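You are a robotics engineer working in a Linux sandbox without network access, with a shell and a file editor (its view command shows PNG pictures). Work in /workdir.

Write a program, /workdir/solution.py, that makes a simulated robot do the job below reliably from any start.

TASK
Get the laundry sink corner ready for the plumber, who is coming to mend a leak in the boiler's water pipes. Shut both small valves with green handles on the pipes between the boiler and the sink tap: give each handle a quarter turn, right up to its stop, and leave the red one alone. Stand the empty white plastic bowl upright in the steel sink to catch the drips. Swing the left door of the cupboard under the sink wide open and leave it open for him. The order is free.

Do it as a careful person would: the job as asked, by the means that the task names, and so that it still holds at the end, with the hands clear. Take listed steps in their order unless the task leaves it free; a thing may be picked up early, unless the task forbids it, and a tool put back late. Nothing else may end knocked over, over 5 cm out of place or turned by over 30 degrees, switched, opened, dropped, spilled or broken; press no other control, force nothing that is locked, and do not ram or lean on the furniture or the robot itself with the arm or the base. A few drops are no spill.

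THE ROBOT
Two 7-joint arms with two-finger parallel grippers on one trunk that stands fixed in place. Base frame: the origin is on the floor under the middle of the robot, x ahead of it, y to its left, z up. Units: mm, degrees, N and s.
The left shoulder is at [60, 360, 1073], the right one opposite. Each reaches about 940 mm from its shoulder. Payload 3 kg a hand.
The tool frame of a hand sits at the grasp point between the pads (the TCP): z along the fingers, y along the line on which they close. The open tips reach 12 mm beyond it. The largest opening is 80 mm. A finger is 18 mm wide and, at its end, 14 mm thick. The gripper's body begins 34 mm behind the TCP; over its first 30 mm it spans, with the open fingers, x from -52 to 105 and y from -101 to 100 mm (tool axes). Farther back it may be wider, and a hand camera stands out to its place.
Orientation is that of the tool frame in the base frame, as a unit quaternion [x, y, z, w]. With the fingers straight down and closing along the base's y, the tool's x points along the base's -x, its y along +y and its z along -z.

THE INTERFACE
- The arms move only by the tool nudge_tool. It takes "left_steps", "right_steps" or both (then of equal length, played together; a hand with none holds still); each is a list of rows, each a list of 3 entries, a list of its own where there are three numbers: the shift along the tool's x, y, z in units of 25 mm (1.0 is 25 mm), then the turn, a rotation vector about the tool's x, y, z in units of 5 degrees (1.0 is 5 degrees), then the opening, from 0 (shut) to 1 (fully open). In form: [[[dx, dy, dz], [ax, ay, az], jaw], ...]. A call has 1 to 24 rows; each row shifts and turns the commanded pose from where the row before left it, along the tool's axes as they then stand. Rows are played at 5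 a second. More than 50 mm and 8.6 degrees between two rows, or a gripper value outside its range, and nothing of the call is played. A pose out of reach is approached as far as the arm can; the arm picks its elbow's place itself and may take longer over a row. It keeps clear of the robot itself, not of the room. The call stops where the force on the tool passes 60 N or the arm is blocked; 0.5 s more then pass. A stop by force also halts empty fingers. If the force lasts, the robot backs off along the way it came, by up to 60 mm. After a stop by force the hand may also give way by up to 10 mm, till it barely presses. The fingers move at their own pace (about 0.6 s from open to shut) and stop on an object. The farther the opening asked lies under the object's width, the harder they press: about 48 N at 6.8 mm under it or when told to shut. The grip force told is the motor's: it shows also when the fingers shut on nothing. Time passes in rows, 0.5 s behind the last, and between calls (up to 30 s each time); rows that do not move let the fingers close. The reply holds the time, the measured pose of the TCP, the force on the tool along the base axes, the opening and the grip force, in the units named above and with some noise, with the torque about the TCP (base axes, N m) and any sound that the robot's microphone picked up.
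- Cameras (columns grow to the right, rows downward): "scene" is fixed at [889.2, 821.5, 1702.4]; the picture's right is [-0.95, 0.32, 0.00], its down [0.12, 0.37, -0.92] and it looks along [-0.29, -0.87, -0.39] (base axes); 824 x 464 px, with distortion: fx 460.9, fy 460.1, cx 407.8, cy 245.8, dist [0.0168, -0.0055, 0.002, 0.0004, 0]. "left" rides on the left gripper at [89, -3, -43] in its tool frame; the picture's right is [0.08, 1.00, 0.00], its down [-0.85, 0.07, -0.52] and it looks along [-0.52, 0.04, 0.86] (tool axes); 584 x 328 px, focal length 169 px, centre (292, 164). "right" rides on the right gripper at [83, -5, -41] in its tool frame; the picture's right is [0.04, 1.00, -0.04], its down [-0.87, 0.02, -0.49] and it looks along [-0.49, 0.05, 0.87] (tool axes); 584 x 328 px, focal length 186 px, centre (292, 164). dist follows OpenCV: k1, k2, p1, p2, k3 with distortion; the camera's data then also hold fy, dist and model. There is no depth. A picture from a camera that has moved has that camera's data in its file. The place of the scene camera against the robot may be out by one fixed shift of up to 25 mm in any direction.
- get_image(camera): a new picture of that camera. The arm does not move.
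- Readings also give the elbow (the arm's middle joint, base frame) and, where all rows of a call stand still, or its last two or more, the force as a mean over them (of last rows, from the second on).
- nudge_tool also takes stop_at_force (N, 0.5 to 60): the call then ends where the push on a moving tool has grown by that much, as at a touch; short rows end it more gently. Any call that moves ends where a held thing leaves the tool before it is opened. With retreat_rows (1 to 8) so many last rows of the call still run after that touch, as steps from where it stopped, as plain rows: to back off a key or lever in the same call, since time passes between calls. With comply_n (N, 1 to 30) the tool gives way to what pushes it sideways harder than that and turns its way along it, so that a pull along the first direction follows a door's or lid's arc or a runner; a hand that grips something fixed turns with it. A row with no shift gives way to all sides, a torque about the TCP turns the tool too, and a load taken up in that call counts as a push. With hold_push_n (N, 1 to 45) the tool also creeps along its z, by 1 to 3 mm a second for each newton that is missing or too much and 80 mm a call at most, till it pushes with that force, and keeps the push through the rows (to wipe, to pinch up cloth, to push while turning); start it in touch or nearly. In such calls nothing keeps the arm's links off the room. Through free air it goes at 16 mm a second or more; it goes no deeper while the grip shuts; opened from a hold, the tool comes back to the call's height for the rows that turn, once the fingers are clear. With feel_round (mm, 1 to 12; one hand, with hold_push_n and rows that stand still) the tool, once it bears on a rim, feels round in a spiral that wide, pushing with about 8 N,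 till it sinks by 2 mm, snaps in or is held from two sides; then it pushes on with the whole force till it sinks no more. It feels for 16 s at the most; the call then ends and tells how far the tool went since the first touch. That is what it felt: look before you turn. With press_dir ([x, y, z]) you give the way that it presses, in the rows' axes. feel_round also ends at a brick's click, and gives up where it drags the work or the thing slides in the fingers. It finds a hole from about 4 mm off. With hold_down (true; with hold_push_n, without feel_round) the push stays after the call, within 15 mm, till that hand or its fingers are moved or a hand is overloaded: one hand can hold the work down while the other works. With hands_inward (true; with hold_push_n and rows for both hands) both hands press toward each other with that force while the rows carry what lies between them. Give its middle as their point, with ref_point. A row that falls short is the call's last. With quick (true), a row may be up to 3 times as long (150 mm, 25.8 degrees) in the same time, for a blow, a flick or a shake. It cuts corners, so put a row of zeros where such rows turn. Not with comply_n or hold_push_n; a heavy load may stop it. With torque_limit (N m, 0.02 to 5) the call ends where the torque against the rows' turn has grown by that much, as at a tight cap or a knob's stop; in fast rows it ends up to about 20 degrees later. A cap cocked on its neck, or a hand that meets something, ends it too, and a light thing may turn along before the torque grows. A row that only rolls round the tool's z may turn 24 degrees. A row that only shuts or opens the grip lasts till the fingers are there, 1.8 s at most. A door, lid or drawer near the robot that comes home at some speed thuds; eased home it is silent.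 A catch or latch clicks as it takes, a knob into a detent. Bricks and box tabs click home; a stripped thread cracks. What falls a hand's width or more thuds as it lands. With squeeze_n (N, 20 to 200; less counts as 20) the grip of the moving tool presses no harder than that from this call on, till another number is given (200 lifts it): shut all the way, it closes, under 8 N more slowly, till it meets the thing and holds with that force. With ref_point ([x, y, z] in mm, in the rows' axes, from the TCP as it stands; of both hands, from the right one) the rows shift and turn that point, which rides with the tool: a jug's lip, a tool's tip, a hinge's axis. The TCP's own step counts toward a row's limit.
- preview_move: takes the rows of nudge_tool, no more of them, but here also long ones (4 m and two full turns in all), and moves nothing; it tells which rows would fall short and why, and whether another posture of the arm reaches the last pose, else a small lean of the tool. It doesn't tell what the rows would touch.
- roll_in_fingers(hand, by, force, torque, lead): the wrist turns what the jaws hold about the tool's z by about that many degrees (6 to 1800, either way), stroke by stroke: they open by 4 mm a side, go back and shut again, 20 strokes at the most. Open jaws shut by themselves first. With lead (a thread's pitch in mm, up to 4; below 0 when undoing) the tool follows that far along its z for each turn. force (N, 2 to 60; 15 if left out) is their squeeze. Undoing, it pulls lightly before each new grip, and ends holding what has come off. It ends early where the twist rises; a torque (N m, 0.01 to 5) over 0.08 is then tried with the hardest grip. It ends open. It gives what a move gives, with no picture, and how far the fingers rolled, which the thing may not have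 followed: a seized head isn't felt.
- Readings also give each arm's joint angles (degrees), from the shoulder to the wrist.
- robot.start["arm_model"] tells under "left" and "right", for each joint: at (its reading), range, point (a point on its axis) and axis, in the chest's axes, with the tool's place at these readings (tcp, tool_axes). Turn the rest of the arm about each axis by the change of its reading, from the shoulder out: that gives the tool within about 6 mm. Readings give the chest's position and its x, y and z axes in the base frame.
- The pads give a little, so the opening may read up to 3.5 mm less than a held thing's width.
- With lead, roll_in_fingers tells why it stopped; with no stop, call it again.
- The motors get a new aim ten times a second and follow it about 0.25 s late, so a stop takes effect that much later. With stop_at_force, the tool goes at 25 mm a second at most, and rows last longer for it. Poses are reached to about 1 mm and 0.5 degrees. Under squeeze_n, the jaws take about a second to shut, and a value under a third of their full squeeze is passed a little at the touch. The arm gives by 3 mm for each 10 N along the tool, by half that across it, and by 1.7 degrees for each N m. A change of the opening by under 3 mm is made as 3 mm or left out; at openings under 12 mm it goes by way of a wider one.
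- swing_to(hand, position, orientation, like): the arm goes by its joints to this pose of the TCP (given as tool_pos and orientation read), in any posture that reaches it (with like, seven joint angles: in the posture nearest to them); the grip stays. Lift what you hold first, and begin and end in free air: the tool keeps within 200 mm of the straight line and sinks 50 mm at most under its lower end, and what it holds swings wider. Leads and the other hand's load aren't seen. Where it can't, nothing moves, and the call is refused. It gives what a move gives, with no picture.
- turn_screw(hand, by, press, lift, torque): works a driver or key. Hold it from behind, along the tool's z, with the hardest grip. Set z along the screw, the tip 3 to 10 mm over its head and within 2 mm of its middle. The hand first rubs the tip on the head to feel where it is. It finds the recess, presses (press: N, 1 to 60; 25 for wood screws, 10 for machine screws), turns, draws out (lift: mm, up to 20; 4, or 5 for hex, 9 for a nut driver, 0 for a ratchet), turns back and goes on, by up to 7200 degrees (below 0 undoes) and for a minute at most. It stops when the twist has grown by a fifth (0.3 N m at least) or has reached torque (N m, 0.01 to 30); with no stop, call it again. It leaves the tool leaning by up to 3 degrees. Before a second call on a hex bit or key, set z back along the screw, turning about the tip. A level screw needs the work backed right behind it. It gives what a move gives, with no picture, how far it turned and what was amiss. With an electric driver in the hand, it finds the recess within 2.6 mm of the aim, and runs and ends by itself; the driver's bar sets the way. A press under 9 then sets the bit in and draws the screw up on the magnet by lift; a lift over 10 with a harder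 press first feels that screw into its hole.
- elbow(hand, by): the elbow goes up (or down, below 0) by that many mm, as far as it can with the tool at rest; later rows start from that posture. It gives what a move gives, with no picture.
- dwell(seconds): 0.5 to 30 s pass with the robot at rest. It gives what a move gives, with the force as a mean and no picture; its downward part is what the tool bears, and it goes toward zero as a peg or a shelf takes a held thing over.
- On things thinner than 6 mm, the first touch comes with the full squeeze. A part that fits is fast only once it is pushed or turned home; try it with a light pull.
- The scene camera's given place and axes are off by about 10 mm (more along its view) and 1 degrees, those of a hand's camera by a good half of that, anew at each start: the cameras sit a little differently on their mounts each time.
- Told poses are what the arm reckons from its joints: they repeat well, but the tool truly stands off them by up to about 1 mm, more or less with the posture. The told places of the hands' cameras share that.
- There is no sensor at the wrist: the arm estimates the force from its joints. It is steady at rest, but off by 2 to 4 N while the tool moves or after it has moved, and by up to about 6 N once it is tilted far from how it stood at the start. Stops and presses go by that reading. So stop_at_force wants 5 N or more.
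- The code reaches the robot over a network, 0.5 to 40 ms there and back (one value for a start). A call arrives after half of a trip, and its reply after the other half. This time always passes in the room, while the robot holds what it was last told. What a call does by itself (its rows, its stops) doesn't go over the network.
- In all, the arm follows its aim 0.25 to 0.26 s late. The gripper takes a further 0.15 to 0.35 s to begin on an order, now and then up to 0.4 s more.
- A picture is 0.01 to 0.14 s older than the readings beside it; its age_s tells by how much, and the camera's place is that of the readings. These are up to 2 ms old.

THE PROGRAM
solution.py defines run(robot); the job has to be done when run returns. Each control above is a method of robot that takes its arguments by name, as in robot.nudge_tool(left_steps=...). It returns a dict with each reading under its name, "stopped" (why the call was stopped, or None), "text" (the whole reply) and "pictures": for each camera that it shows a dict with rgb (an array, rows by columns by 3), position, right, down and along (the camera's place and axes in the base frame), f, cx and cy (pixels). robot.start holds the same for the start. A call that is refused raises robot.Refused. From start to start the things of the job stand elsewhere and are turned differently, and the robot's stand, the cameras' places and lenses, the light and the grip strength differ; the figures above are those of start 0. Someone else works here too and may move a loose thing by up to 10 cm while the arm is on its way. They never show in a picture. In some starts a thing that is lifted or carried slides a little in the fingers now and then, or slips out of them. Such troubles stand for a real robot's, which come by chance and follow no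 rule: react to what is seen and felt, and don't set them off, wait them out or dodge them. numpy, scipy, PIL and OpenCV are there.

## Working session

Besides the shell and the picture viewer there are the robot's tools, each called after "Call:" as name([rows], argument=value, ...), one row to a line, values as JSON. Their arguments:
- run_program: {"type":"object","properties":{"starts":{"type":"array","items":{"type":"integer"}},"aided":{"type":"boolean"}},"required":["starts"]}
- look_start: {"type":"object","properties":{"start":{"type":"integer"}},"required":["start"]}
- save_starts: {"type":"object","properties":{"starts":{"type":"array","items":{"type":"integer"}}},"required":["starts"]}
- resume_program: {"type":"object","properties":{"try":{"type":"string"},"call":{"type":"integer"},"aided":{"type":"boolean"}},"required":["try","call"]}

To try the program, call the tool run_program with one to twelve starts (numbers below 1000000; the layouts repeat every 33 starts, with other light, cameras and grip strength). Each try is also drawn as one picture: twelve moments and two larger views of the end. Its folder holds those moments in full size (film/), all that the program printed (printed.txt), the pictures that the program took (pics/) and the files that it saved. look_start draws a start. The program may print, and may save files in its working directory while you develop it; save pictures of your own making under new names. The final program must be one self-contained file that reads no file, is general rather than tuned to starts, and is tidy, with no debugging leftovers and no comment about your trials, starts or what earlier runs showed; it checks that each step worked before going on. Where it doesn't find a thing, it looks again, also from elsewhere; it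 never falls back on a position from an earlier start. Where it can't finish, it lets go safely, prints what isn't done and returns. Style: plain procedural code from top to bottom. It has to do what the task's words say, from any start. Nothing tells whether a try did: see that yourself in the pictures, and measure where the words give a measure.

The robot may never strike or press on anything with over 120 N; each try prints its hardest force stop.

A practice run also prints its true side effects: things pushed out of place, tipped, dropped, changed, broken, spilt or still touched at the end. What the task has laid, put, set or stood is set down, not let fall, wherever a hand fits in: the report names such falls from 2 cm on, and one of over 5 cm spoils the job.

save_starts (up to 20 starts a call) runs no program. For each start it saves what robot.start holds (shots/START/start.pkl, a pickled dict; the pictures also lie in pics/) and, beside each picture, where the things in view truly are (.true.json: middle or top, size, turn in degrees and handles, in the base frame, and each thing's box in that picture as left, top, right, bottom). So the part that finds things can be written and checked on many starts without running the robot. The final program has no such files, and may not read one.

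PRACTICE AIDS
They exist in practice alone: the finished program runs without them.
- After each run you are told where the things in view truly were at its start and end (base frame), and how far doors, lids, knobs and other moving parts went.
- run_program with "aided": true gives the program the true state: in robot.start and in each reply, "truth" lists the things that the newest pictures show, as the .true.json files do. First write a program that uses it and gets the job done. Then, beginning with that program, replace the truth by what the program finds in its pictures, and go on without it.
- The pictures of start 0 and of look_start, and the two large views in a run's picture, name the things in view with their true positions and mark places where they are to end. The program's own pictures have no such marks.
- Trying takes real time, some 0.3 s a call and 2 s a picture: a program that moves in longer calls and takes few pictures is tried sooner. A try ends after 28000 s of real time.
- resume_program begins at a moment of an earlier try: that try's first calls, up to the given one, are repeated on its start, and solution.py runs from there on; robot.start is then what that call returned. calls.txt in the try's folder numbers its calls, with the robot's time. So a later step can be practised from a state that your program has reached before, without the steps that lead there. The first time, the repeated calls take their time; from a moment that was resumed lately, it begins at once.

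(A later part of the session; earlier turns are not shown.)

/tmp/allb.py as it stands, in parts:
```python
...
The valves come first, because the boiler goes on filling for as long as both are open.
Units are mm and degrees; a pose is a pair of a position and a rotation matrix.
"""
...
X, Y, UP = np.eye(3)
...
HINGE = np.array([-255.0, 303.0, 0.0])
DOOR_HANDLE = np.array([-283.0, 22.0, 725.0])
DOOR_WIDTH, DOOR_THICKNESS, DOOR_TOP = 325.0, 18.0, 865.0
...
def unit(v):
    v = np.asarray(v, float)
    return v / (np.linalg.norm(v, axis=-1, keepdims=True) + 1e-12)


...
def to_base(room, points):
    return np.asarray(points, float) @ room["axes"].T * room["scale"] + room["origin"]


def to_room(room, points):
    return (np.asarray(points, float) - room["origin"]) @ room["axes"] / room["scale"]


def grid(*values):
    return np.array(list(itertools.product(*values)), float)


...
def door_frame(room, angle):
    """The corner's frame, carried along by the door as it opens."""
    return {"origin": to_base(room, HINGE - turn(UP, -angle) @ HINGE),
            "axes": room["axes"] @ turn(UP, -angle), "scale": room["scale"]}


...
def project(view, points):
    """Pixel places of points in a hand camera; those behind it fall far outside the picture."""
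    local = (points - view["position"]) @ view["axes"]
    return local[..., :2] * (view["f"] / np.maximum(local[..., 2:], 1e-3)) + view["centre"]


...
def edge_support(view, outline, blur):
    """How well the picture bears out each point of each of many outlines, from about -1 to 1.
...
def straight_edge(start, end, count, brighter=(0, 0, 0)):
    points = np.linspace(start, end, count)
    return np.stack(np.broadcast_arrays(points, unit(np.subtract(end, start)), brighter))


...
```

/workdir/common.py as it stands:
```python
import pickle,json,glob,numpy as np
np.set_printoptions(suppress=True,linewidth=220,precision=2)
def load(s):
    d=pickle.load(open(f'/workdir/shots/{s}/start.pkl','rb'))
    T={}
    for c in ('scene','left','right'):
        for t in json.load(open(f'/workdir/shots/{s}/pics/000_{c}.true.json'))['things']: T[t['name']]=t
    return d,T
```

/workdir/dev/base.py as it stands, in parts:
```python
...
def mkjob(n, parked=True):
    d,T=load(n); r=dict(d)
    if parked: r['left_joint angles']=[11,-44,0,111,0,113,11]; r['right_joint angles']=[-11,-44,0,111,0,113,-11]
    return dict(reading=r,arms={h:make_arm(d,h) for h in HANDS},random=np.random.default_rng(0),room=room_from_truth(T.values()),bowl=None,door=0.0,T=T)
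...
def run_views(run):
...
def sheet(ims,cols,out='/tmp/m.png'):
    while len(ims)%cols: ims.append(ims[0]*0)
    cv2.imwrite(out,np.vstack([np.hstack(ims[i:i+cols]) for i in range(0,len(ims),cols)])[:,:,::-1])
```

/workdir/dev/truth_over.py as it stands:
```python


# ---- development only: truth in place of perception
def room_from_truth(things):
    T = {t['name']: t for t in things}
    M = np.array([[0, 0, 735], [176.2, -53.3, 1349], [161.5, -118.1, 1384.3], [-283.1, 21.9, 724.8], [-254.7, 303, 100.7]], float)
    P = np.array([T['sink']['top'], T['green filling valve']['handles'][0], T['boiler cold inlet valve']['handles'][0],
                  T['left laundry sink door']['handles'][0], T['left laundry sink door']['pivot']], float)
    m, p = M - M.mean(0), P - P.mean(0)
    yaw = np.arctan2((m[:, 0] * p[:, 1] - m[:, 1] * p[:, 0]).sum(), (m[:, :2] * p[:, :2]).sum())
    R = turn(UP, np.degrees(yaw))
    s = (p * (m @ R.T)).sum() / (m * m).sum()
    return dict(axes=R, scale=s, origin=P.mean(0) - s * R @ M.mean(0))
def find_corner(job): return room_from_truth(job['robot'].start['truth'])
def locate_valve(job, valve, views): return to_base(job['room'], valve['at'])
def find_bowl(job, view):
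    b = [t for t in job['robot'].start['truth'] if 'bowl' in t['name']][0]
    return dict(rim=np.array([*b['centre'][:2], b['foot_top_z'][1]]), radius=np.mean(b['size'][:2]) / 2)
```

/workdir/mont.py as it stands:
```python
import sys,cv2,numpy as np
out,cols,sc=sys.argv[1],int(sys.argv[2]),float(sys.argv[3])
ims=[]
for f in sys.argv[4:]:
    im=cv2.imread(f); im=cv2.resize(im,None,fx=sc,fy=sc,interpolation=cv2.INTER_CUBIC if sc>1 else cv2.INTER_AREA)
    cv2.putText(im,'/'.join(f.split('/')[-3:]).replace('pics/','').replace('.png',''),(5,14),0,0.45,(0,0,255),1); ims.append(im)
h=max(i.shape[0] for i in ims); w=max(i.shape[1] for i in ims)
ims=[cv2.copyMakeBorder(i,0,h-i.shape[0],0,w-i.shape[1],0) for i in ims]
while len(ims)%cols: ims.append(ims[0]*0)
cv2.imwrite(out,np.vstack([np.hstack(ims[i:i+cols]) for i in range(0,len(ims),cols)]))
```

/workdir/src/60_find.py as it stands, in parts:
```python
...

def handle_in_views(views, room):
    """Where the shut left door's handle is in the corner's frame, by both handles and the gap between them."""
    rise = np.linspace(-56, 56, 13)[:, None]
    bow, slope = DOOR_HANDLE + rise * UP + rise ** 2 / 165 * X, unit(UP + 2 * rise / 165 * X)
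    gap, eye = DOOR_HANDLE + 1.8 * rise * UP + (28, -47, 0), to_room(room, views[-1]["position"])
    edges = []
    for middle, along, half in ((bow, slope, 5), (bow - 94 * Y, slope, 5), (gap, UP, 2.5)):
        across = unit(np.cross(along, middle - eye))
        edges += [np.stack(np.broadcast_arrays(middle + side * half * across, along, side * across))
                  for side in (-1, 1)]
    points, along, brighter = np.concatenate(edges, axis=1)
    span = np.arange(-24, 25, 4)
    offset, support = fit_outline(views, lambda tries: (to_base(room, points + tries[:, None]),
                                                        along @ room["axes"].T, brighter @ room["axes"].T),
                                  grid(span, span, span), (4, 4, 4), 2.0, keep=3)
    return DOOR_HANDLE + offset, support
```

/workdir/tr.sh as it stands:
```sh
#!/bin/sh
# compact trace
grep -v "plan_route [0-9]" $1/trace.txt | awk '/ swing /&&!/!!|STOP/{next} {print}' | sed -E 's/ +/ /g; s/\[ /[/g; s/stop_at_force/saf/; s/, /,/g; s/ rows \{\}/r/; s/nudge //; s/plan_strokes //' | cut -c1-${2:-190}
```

View /tmp/m.png

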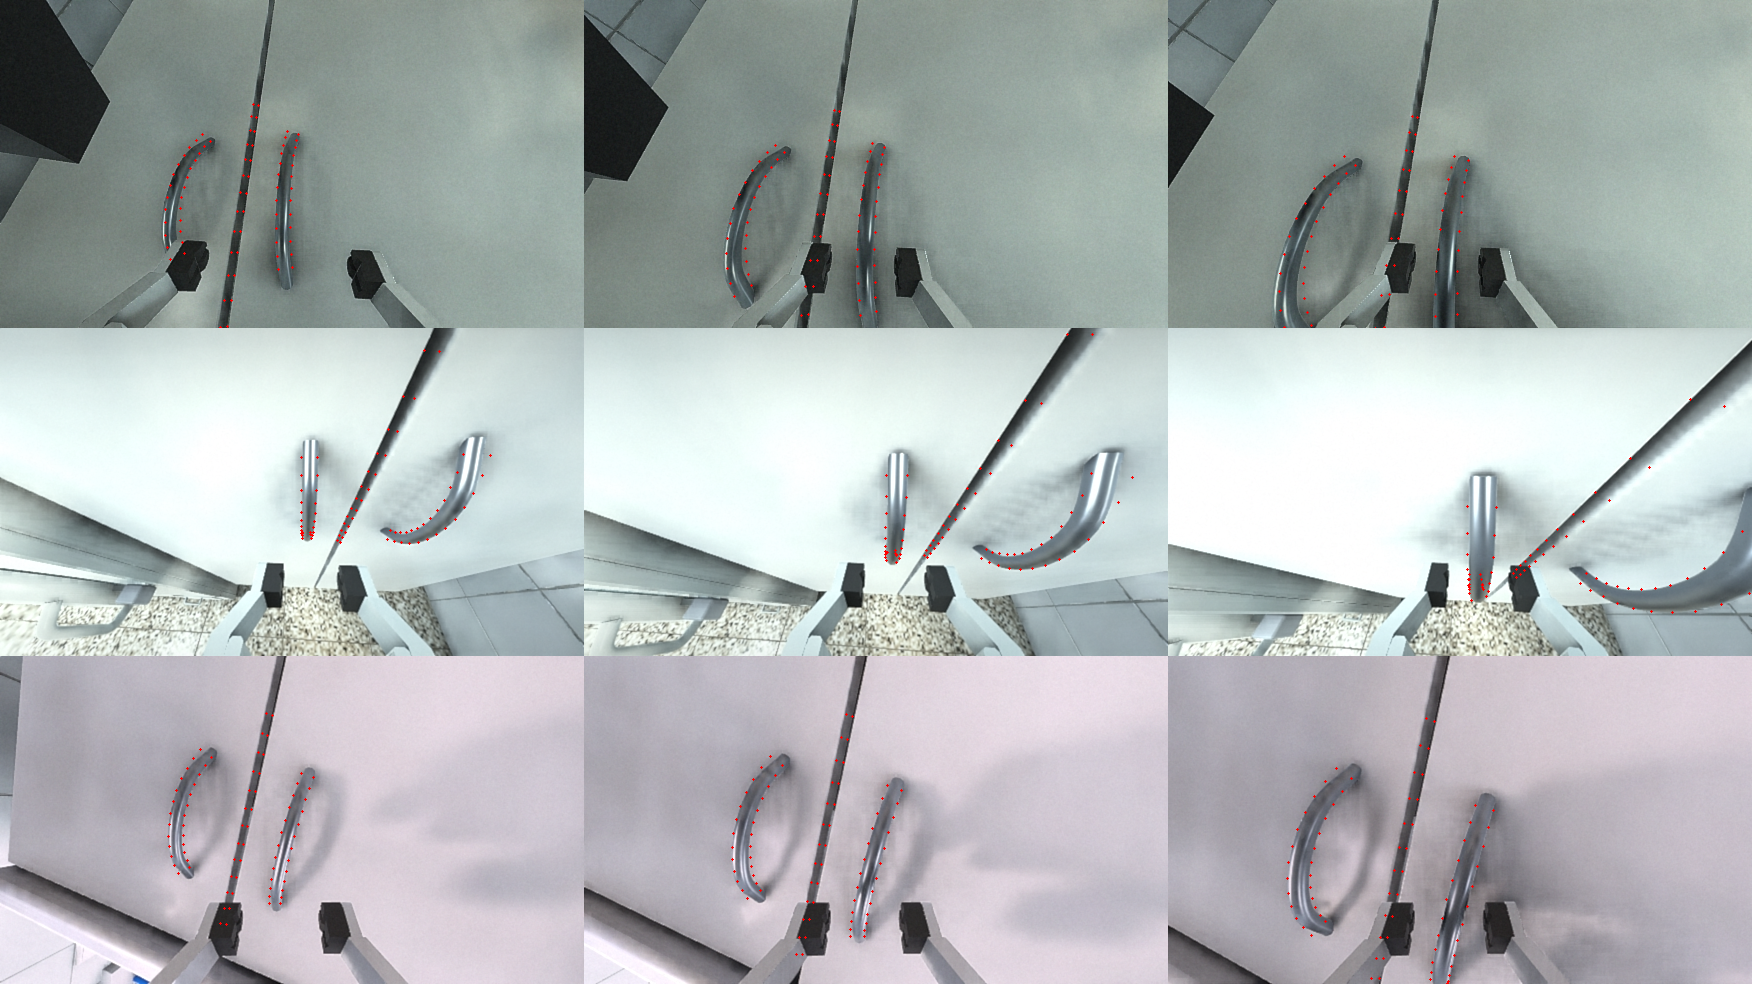

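```bash
cd /workdir && cat > /tmp/t.py <<'EOF'
exec(open('/workdir/dev/base.py').read())
from scipy.optimize import minimize
D=[]
for run,ks in (('014_start0',(93,95)),('014_start5',(91,93)),('014_start10',(113,115))):
    job,V=run_views('/workdir/runs/'+run); V=[v for v in V if int(os.path.basename(v['name'])[:3]) in ks]
    D.append((job['room'],V))
def outline(p,room,v,off):
    c2,c4,sp,half,gx,gy,gh=p
    rise=np.linspace(-56,56,13)[:,None]; u=rise/56
    bow=DOOR_HANDLE+rise*UP+(c2*u**2+c4*u**4)*X; slope=unit(UP+(2*c2*u+4*c4*u**3)/56*X)
    gap=DOOR_HANDLE+1.8*rise*UP+(gx,gy,0); eye=to_room(room,v['position']); E=[]
    for m,a,h in ((bow,slope,half),(bow-sp*Y,slope,half),(gap,UP,gh)):
        ac=unit(np.cross(a,m-eye)); E+=[np.stack(np.broadcast_arrays(m+s*h*ac,a,s*ac)) for s in (-1,1)]
    P,A,B=np.concatenate(E,1); return to_base(room,P+off)[None],A@room['axes'].T,B@room['axes'].T
for blur in (1.5,0.8):
    f=lambda x:-np.mean([edge_support(v,outline(x[:7],r,v,x[7+3*i:10+3*i]),blur).mean() for i,(r,V) in enumerate(D) for v in V])+1e-5*(x[7:]**2).sum()
    x=minimize(f,x if blur<1 else np.array([19,0,94,5,28,-47,2.5]+[0]*9,float),method='BFGS',options=dict(eps=0.15,maxiter=150)).x
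    x=minimize(f,x,method='Nelder-Mead',options=dict(maxfev=2500,initial_simplex=np.vstack([x,x+np.eye(16)]))).x
    print(x.round(1),f(x))
EOF
python3 /tmp/t.py
```

```text
[ 14.2   8.   95.4   4.6  28.7 -47.4   3.4  -1.4   1.6  -1.5   1.3   0.1   1.2   1.3  -0.8  -0.7] -0.6533147935288893
[ 14.2   8.1  96.8   4.9  29.3 -48.2   3.5  -0.3   1.    0.    1.4   0.2  -0.5   1.1   0.   -0.4] -0.7444789819814712
```

```bash
cd /workdir && python3 - <<'EOF'
s=open('src/60_find.py').read()
s=s[:s.index('def handle_in_views')]+'''def handle_in_views(views, room):
    """Where the shut left door's handle is in the corner's frame, by both handles and the gap between them."""
    t, eye = np.linspace(-1, 1, 13)[:, None], to_room(room, views[-1]["position"])
    bow, slope = DOOR_HANDLE + 56 * t * UP + (14 * t ** 2 + 8 * t ** 4) * X, unit(56 * UP + (28 * t + 32 * t ** 3) * X)
    gap, edges = DOOR_HANDLE + 100 * t * UP + (29, -48, 0), []
    for middle, along, half in ((bow, slope, 4.8), (bow - 96.5 * Y, slope, 4.8), (gap, UP, 3.5)):
        across = unit(np.cross(along, middle - eye))
        edges += [np.stack(np.broadcast_arrays(middle + side * half * across, along, side * across))
                  for side in (-1, 1)]
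    points, along, brighter = np.concatenate(edges, axis=1)
    span = np.arange(-24, 25, 4)
    offset, support = fit_outline(views, lambda tries: (to_base(room, points + tries[:, None]),
                                                        along @ room["axes"].T, brighter @ room["axes"].T),
                                  grid(span, span, span), (4, 4, 4), 2.0, keep=3)
    return DOOR_HANDLE + offset, support


def door_in_view(view, room, low, high):
    """The left door's angle, between low and high, by its top edge and its free edge; and its support."""
    def outline_of(tries):
        outlines = []
        for angle, beyond in tries:
            frame = door_frame(room, angle)
            eye = to_room(frame, view["position"]) - HINGE
            far = DOOR_THICKNESS * (eye[0] < DOOR_THICKNESS / 2)
            free = far if eye[1] < -DOOR_WIDTH else DOOR_THICKNESS - far
            points, along, _ = np.concatenate(
                [straight_edge((far, -70, DOOR_TOP), (far, 10 - DOOR_WIDTH, DOOR_TOP), 20),
                 straight_edge((free, -DOOR_WIDTH - beyond, 500), (free, -DOOR_WIDTH - beyond, DOOR_TOP), 12)], axis=1)
            outlines.append((to_base(frame, HINGE + points), along @ frame["axes"].T))
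        return (*np.swapaxes(outlines, 0, 1), 0)

    (angle, _), support = fit_outline([view], outline_of, grid(np.arange(low, high, 1.5), (-4, 4)), (1.5, 4), 2.0, 3)
    return angle, support
'''
open('src/60_find.py','w').write(s)
EOF
cat > /tmp/t.py <<'EOF'
exec(open('/workdir/dev/base.py').read())
ims=[]
_fo=fit_outline
def fit_outline(views,of,*a,**k):
    global PTS
    b,s=_fo(views,of,*a,**k); PTS=of(b[None])[0][0]; return b,s
for run,ks in (('014_start0',(119,127,135,136)),('014_start5',(115,123,127,128)),('014_start10',(138,145,152,153))):
    job,V=run_views('/workdir/runs/'+run); V=[v for v in V if int(os.path.basename(v['name'])[:3]) in ks]
    for i,v in enumerate(V):
        o=door_in_view(v,job['room'],*((35,105) if i==0 else (0,88)))
        t=time.process_time(); a,s=door_in_view(v,job['room'],0,106); dt=time.process_time()-t
        print(run,i,'%.1f %.2f  other %.0f %.2f  cpu %.2f'%(a,s,*o,dt))
        im=V[i]['rgb'].copy()
        for u in project(V[i],PTS): cv2.circle(im,tuple(np.int32(np.round(np.clip(u,-99,999)))),2,(255,0,0),-1)
        ims.append(cv2.resize(im,None,fx=0.75,fy=0.75,interpolation=cv2.INTER_AREA))
sheet(ims,4)
EOF
python3 /tmp/t.py; for n in 5 10; do grep image runs/014_start$n/trace.txt | tail -5 | awk '{print $NF}' | tr '\n' ' '; done
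```

```text
014_start0 0 1.6 0.69  other 32 0.14  cpu 0.05
014_start0 1 102.1 0.82  other -2 0.64  cpu 0.05
014_start0 2 101.1 0.93  other 1 0.68  cpu 0.06
014_start0 3 96.2 0.52  other 91 0.29  cpu 0.06
014_start5 0 19.1 0.48  other 53 0.17  cpu 0.05
014_start5 1 99.6 0.40  other 67 0.17  cpu 0.05
014_start5 2 101.7 0.64  other 17 0.15  cpu 0.05
014_start5 3 93.1 0.70  other 16 0.50  cpu 0.05
014_start10 0 22.6 0.62  other 48 0.09  cpu 0.05
014_start10 1 1.4 0.56  other 1 0.56  cpu 0.06
014_start10 2 102.2 0.78  other 11 0.63  cpu 0.06
014_start10 3 100.4 0.74  other 7 0.69  cpu 0.05
20.7] 20.7] 99.9] 99.9] 99.9] 21.0] 21.0] 100.8] 100.8] 100.8] 
```

View /tmp/m.png

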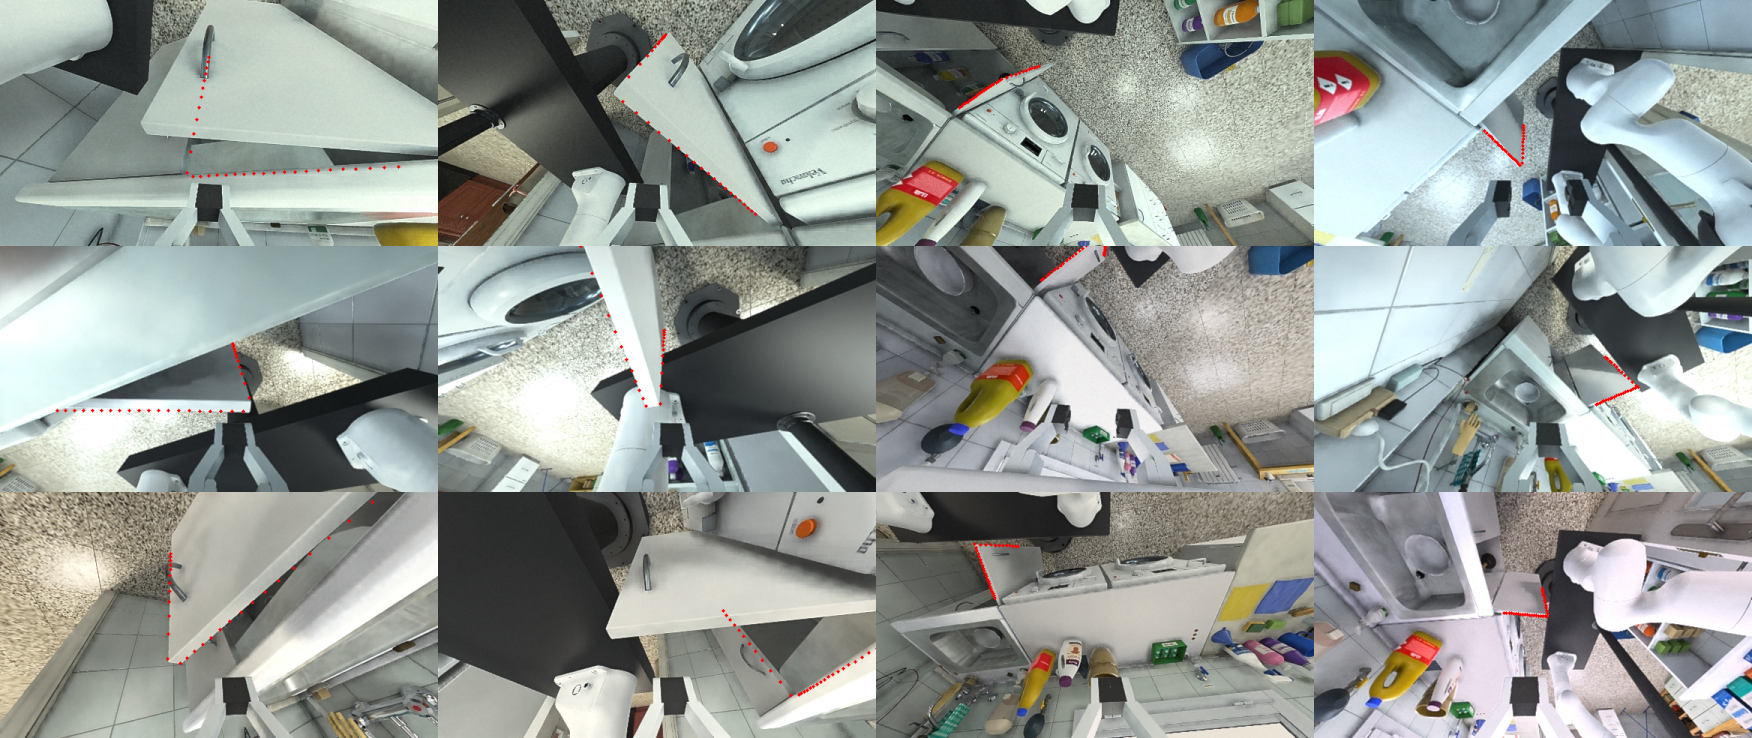

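```bash
cd /workdir && ./tr.sh runs/014_start5 200 | head -30 | sed 's/,(\[.*//' ; ./tr.sh runs/014_start10 200 | head -16| sed 's/,(\[.*//'; python3 mont.py /tmp/m.png 3 1.0 runs/014_start5/pics/{002,004,007,021,023,026}_right.png
```

```text
 > right strokes 6 ways 136 best ('0.71',4,'cost 0.35','move 118',[32,22,-11,78,-100,52,-75]) cpu 0.10
1 right t 3.7 q [28 22 -5 78 -102 53 -75] F [0.2,0.4,-3.4] Tz -0.48 gap 80.1 15 rows {'quick': True} [90.0,90.0
2 image right [90.0,90.0
3 right t 4.8 q [23 31 -5 64 -99 47 -79] F [-2.6,-0.6,-2.2] Tz -0.52 gap 32.1 3r [90.0,90.0
4 image right [90.0,90.0
5 right t 6.9 q [19 39 -4 50 -95 44 -86] F [-2.7,-0.7,-1.2] Tz -0.58 gap 32.1 2 rows {'saf': 15} [90.0,90.0
6 image right [90.0,90.0
7 right t 8.4 q [19 39 -4 51 -95 44 -86] F [-1.8,0.2,-1.4] Tz -0.67 gap 15.6 1r STOP stopped in row 1 (right hand): the force on the tool passed its limit at 70 N (the readings are from after the [90.
8 right t 9.7 q [20 39 -5 51 -94 44 -2] F [-4.8,-2.6,-1.5] Tz -0.78 gap 14.4 4r [11.2,90.0
9 right t 12.7 q [19 39 -4 50 -92 45 13] F [1.8,-0.2,0.4] Tz -0.75 gap 13.8 12 rows {'torque_limit': 0.4} STOP stopped in row 11 (right hand): the torque grew by the amount asked; the commanded pose i
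10 right t 14.1 q [20 39 -5 51 -94 44 15] F [0.5,-1.8,-0.3] Tz -0.46 gap 31.8 1r [-0.0,90.0
11 right t 15.4 q [27 24 -6 74 -100 51 25] F [0.0,-1.0,-0.5] Tz -0.54 gap 31.8 4r [-0.0,90.0
12 image right [-0.0,90.0
 > right strokes 6 ways 260 best ('0.89',0,'cost 0.00','move 95',[-22,9,31,86,-113,13,-71]) cpu 0.36
18 image right [-0.0,90.0
19 right t 23.2 q [-18 22 30 72 -107 14 -84] F [-1.1,-3.1,-1.1] Tz -0.49 gap 31.8 3r [-0.0,90.0
20 image right [-0.0,90.0
21 right t 25.3 q [-15 32 30 60 -101 15 -95] F [-2.6,-1.6,0.5] Tz -0.49 gap 31.8 2 rows {'saf': 15} [-0.0,90.0
22 image right [-0.0,90.0
23 right t 26.4 q [-15 32 30 60 -101 15 -95] F [-2.4,-1.3,0.4] Tz -0.53 gap 13.2 1r [-0.0,90.0
24 right t 27.7 q [-18 33 36 60 -104 17 -12] F [-0.1,-1.1,-1.6] Tz -0.62 gap 13.2 4r [-0.0,6.6
25 right t 30.9 q [-18 33 37 60 -104 17 6] F [-1.1,0.0,-1.9] Tz -0.61 gap 13.2 12 rows {'torque_limit': 0.4} STOP stopped in row 12 (right hand): the torque grew by the amount asked; the commanded pos
26 right t 32.0 q [-18 33 37 60 -103 17 6] F [-1.1,-0.9,-2.6] Tz -0.26 gap 32.1 1r [-0.0,-0.0
27 right t 34.0 q [-24 14 35 82 -111 15 26] F [0.0,-0.3,-1.2] Tz -0.55 gap 32.1 4r [-0.0,-0.0
28 image right [-0.0,-0.0
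 > right strokes 5 ways 605 best ('0.33',1,'cost 0.00','move 111',[-10,-44,-1,111,0,112,34]) cpu 0.11
 > left strokes 5 ways 814 best ('0.14',3,'cost 0.00','move 50',[12,-45,-11,111,-8,113,47]) cpu 0.11
 > left strokes 64 ways 498 best ('0.21',8,'cost 0.10','move 44',[15,-19,-16,123,-13,69,49]) cpu 0.12
 > right strokes 64 ways 593 best ('0.57',12,'cost 0.30','move 84',[53,41,12,55,-19,56,22]) cpu 0.11
40 image left [-0.0,-0.0
 > right strokes 6 ways 118 best ('0.54',2,'cost 0.17','move 127',[5,17,-3,91,-126,33,-50]) cpu 0.10
1 right t 3.9 q [6 20 7 100 -95 108 17] F [2.1,1.0,0.7] Tz 0.42 gap 80.1 12 rows {'quick': True} [90.0,90.0
2 right t 7.1 q [-1 18 4 91 -127 34 -51] F [1.2,1.3,0.8] Tz 0.28 gap 80.1 10 rows {'quick': True} [90.0,90.0
3 image right [90.0,90.0
4 right t 8.2 q [-3 29 3 74 -123 29 -56] F [2.5,3.2,1.6] Tz 0.24 gap 31.7 3r [90.0,90.0
5 image right [90.0,90.0
6 right t 10.3 q [-4 37 3 62 -118 26 -63] F [2.2,2.1,0.2] Tz 0.23 gap 31.7 2 rows {'saf': 15} [90.0,90.0
7 image right [90.0,90.0
8 right t 11.4 q [-4 37 3 62 -118 26 -63] F [2.2,0.5,1.1] Tz 0.19 gap 13.2 1r [90.0,90.0
9 right t 12.8 q [-12 38 16 62 -122 30 17] F [5.1,2.7,4.5] Tz 0.13 gap 12.8 4r [15.2,90.0
10 right t 15.3 q [-13 38 18 62 -122 30 33] F [2.6,1.0,1.9] Tz -0.06 gap 12.5 12 rows {'torque_limit': 0.4} STOP stopped in row 10 (right hand): the torque grew by the amount asked; the commanded pose
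11 right t 16.4 q [-13 38 18 62 -122 30 34] F [2.8,1.1,0.9] Tz 0.15 gap 31.7 1r [-0.0,90.0
12 right t 17.7 q [-12 21 18 87 -127 36 45] F [2.8,1.8,0.9] Tz 0.22 gap 31.7 4r [-0.0,90.0
13 image right [-0.0,90.0
 > right strokes 6 ways 13 best ('1.47',3,'cost 0.17','move 282',[55,54,-90,94,155,41,-100]) cpu 0.27
28 image right [-0.0,90.0
```

View /tmp/m.png

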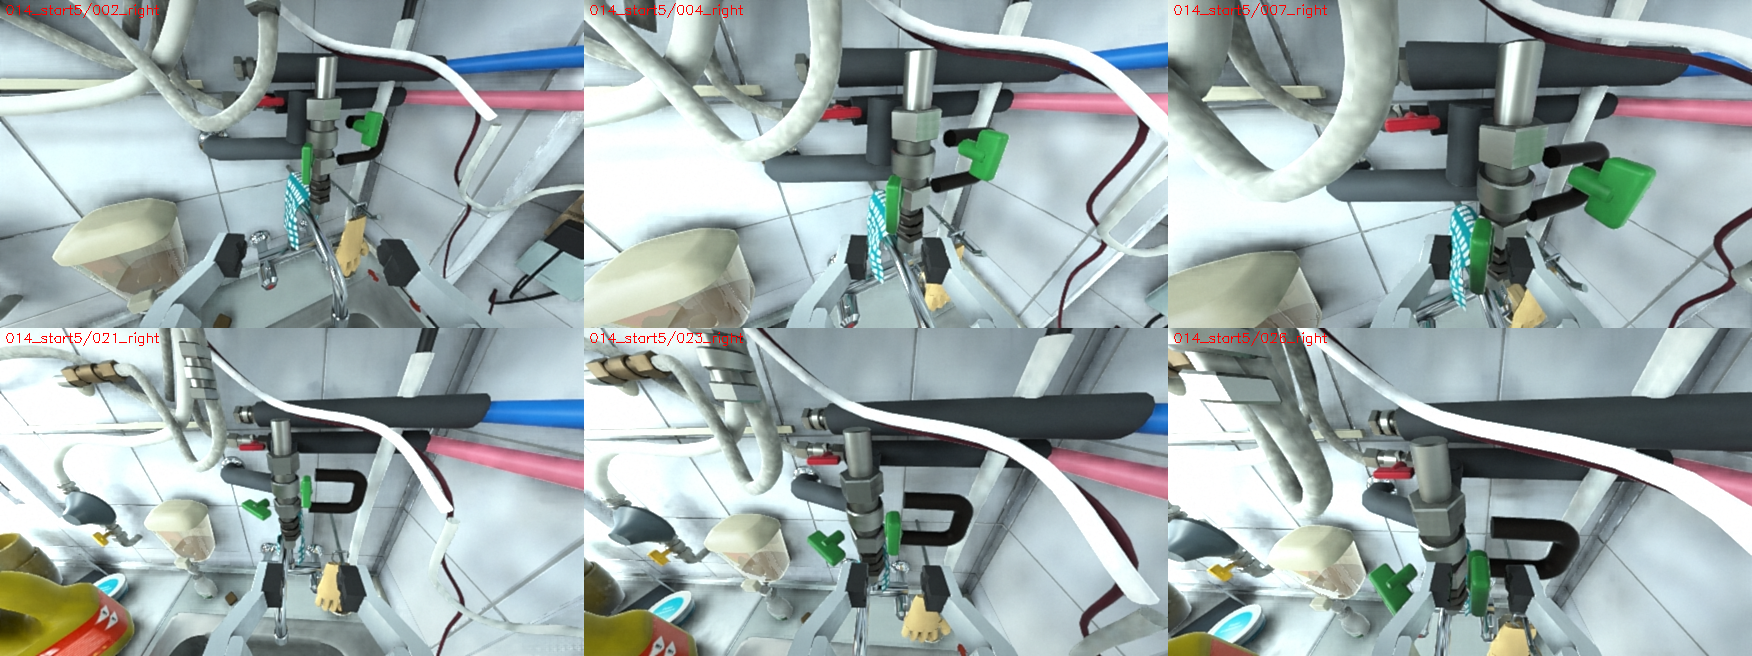

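```bash
cd /workdir && cp -r src /tmp/src_ctx2 && python3 - <<'EOF'
import numpy as np, sys
sys.path.insert(0,'/workdir')
exec(open('/workdir/dev/base.py').read())
R=[]
for n in range(33):
    j=mkjob(n); b=j['T']['white plastic bowl']; s=j['room']['scale']
    R.append([b['size'][0]/2/s,b['size'][1]/2/s,b['size'][2]/s,to_room(j['room'],[0,0,b['foot_top_z'][1]])[2],j['room']['origin'][2]])
R=np.array(R); print(R.min(0).round(1),R.max(0).round(1)); print(list(j['T']))
EOF
```

```text
[ 87.9  85.8  62.2 961.   -8.2] [ 95.   92.5  67.2 965.9  10.6]
['green filling valve', 'boiler cold inlet valve', 'white plastic bowl', 'sink', 'left laundry sink door']
```

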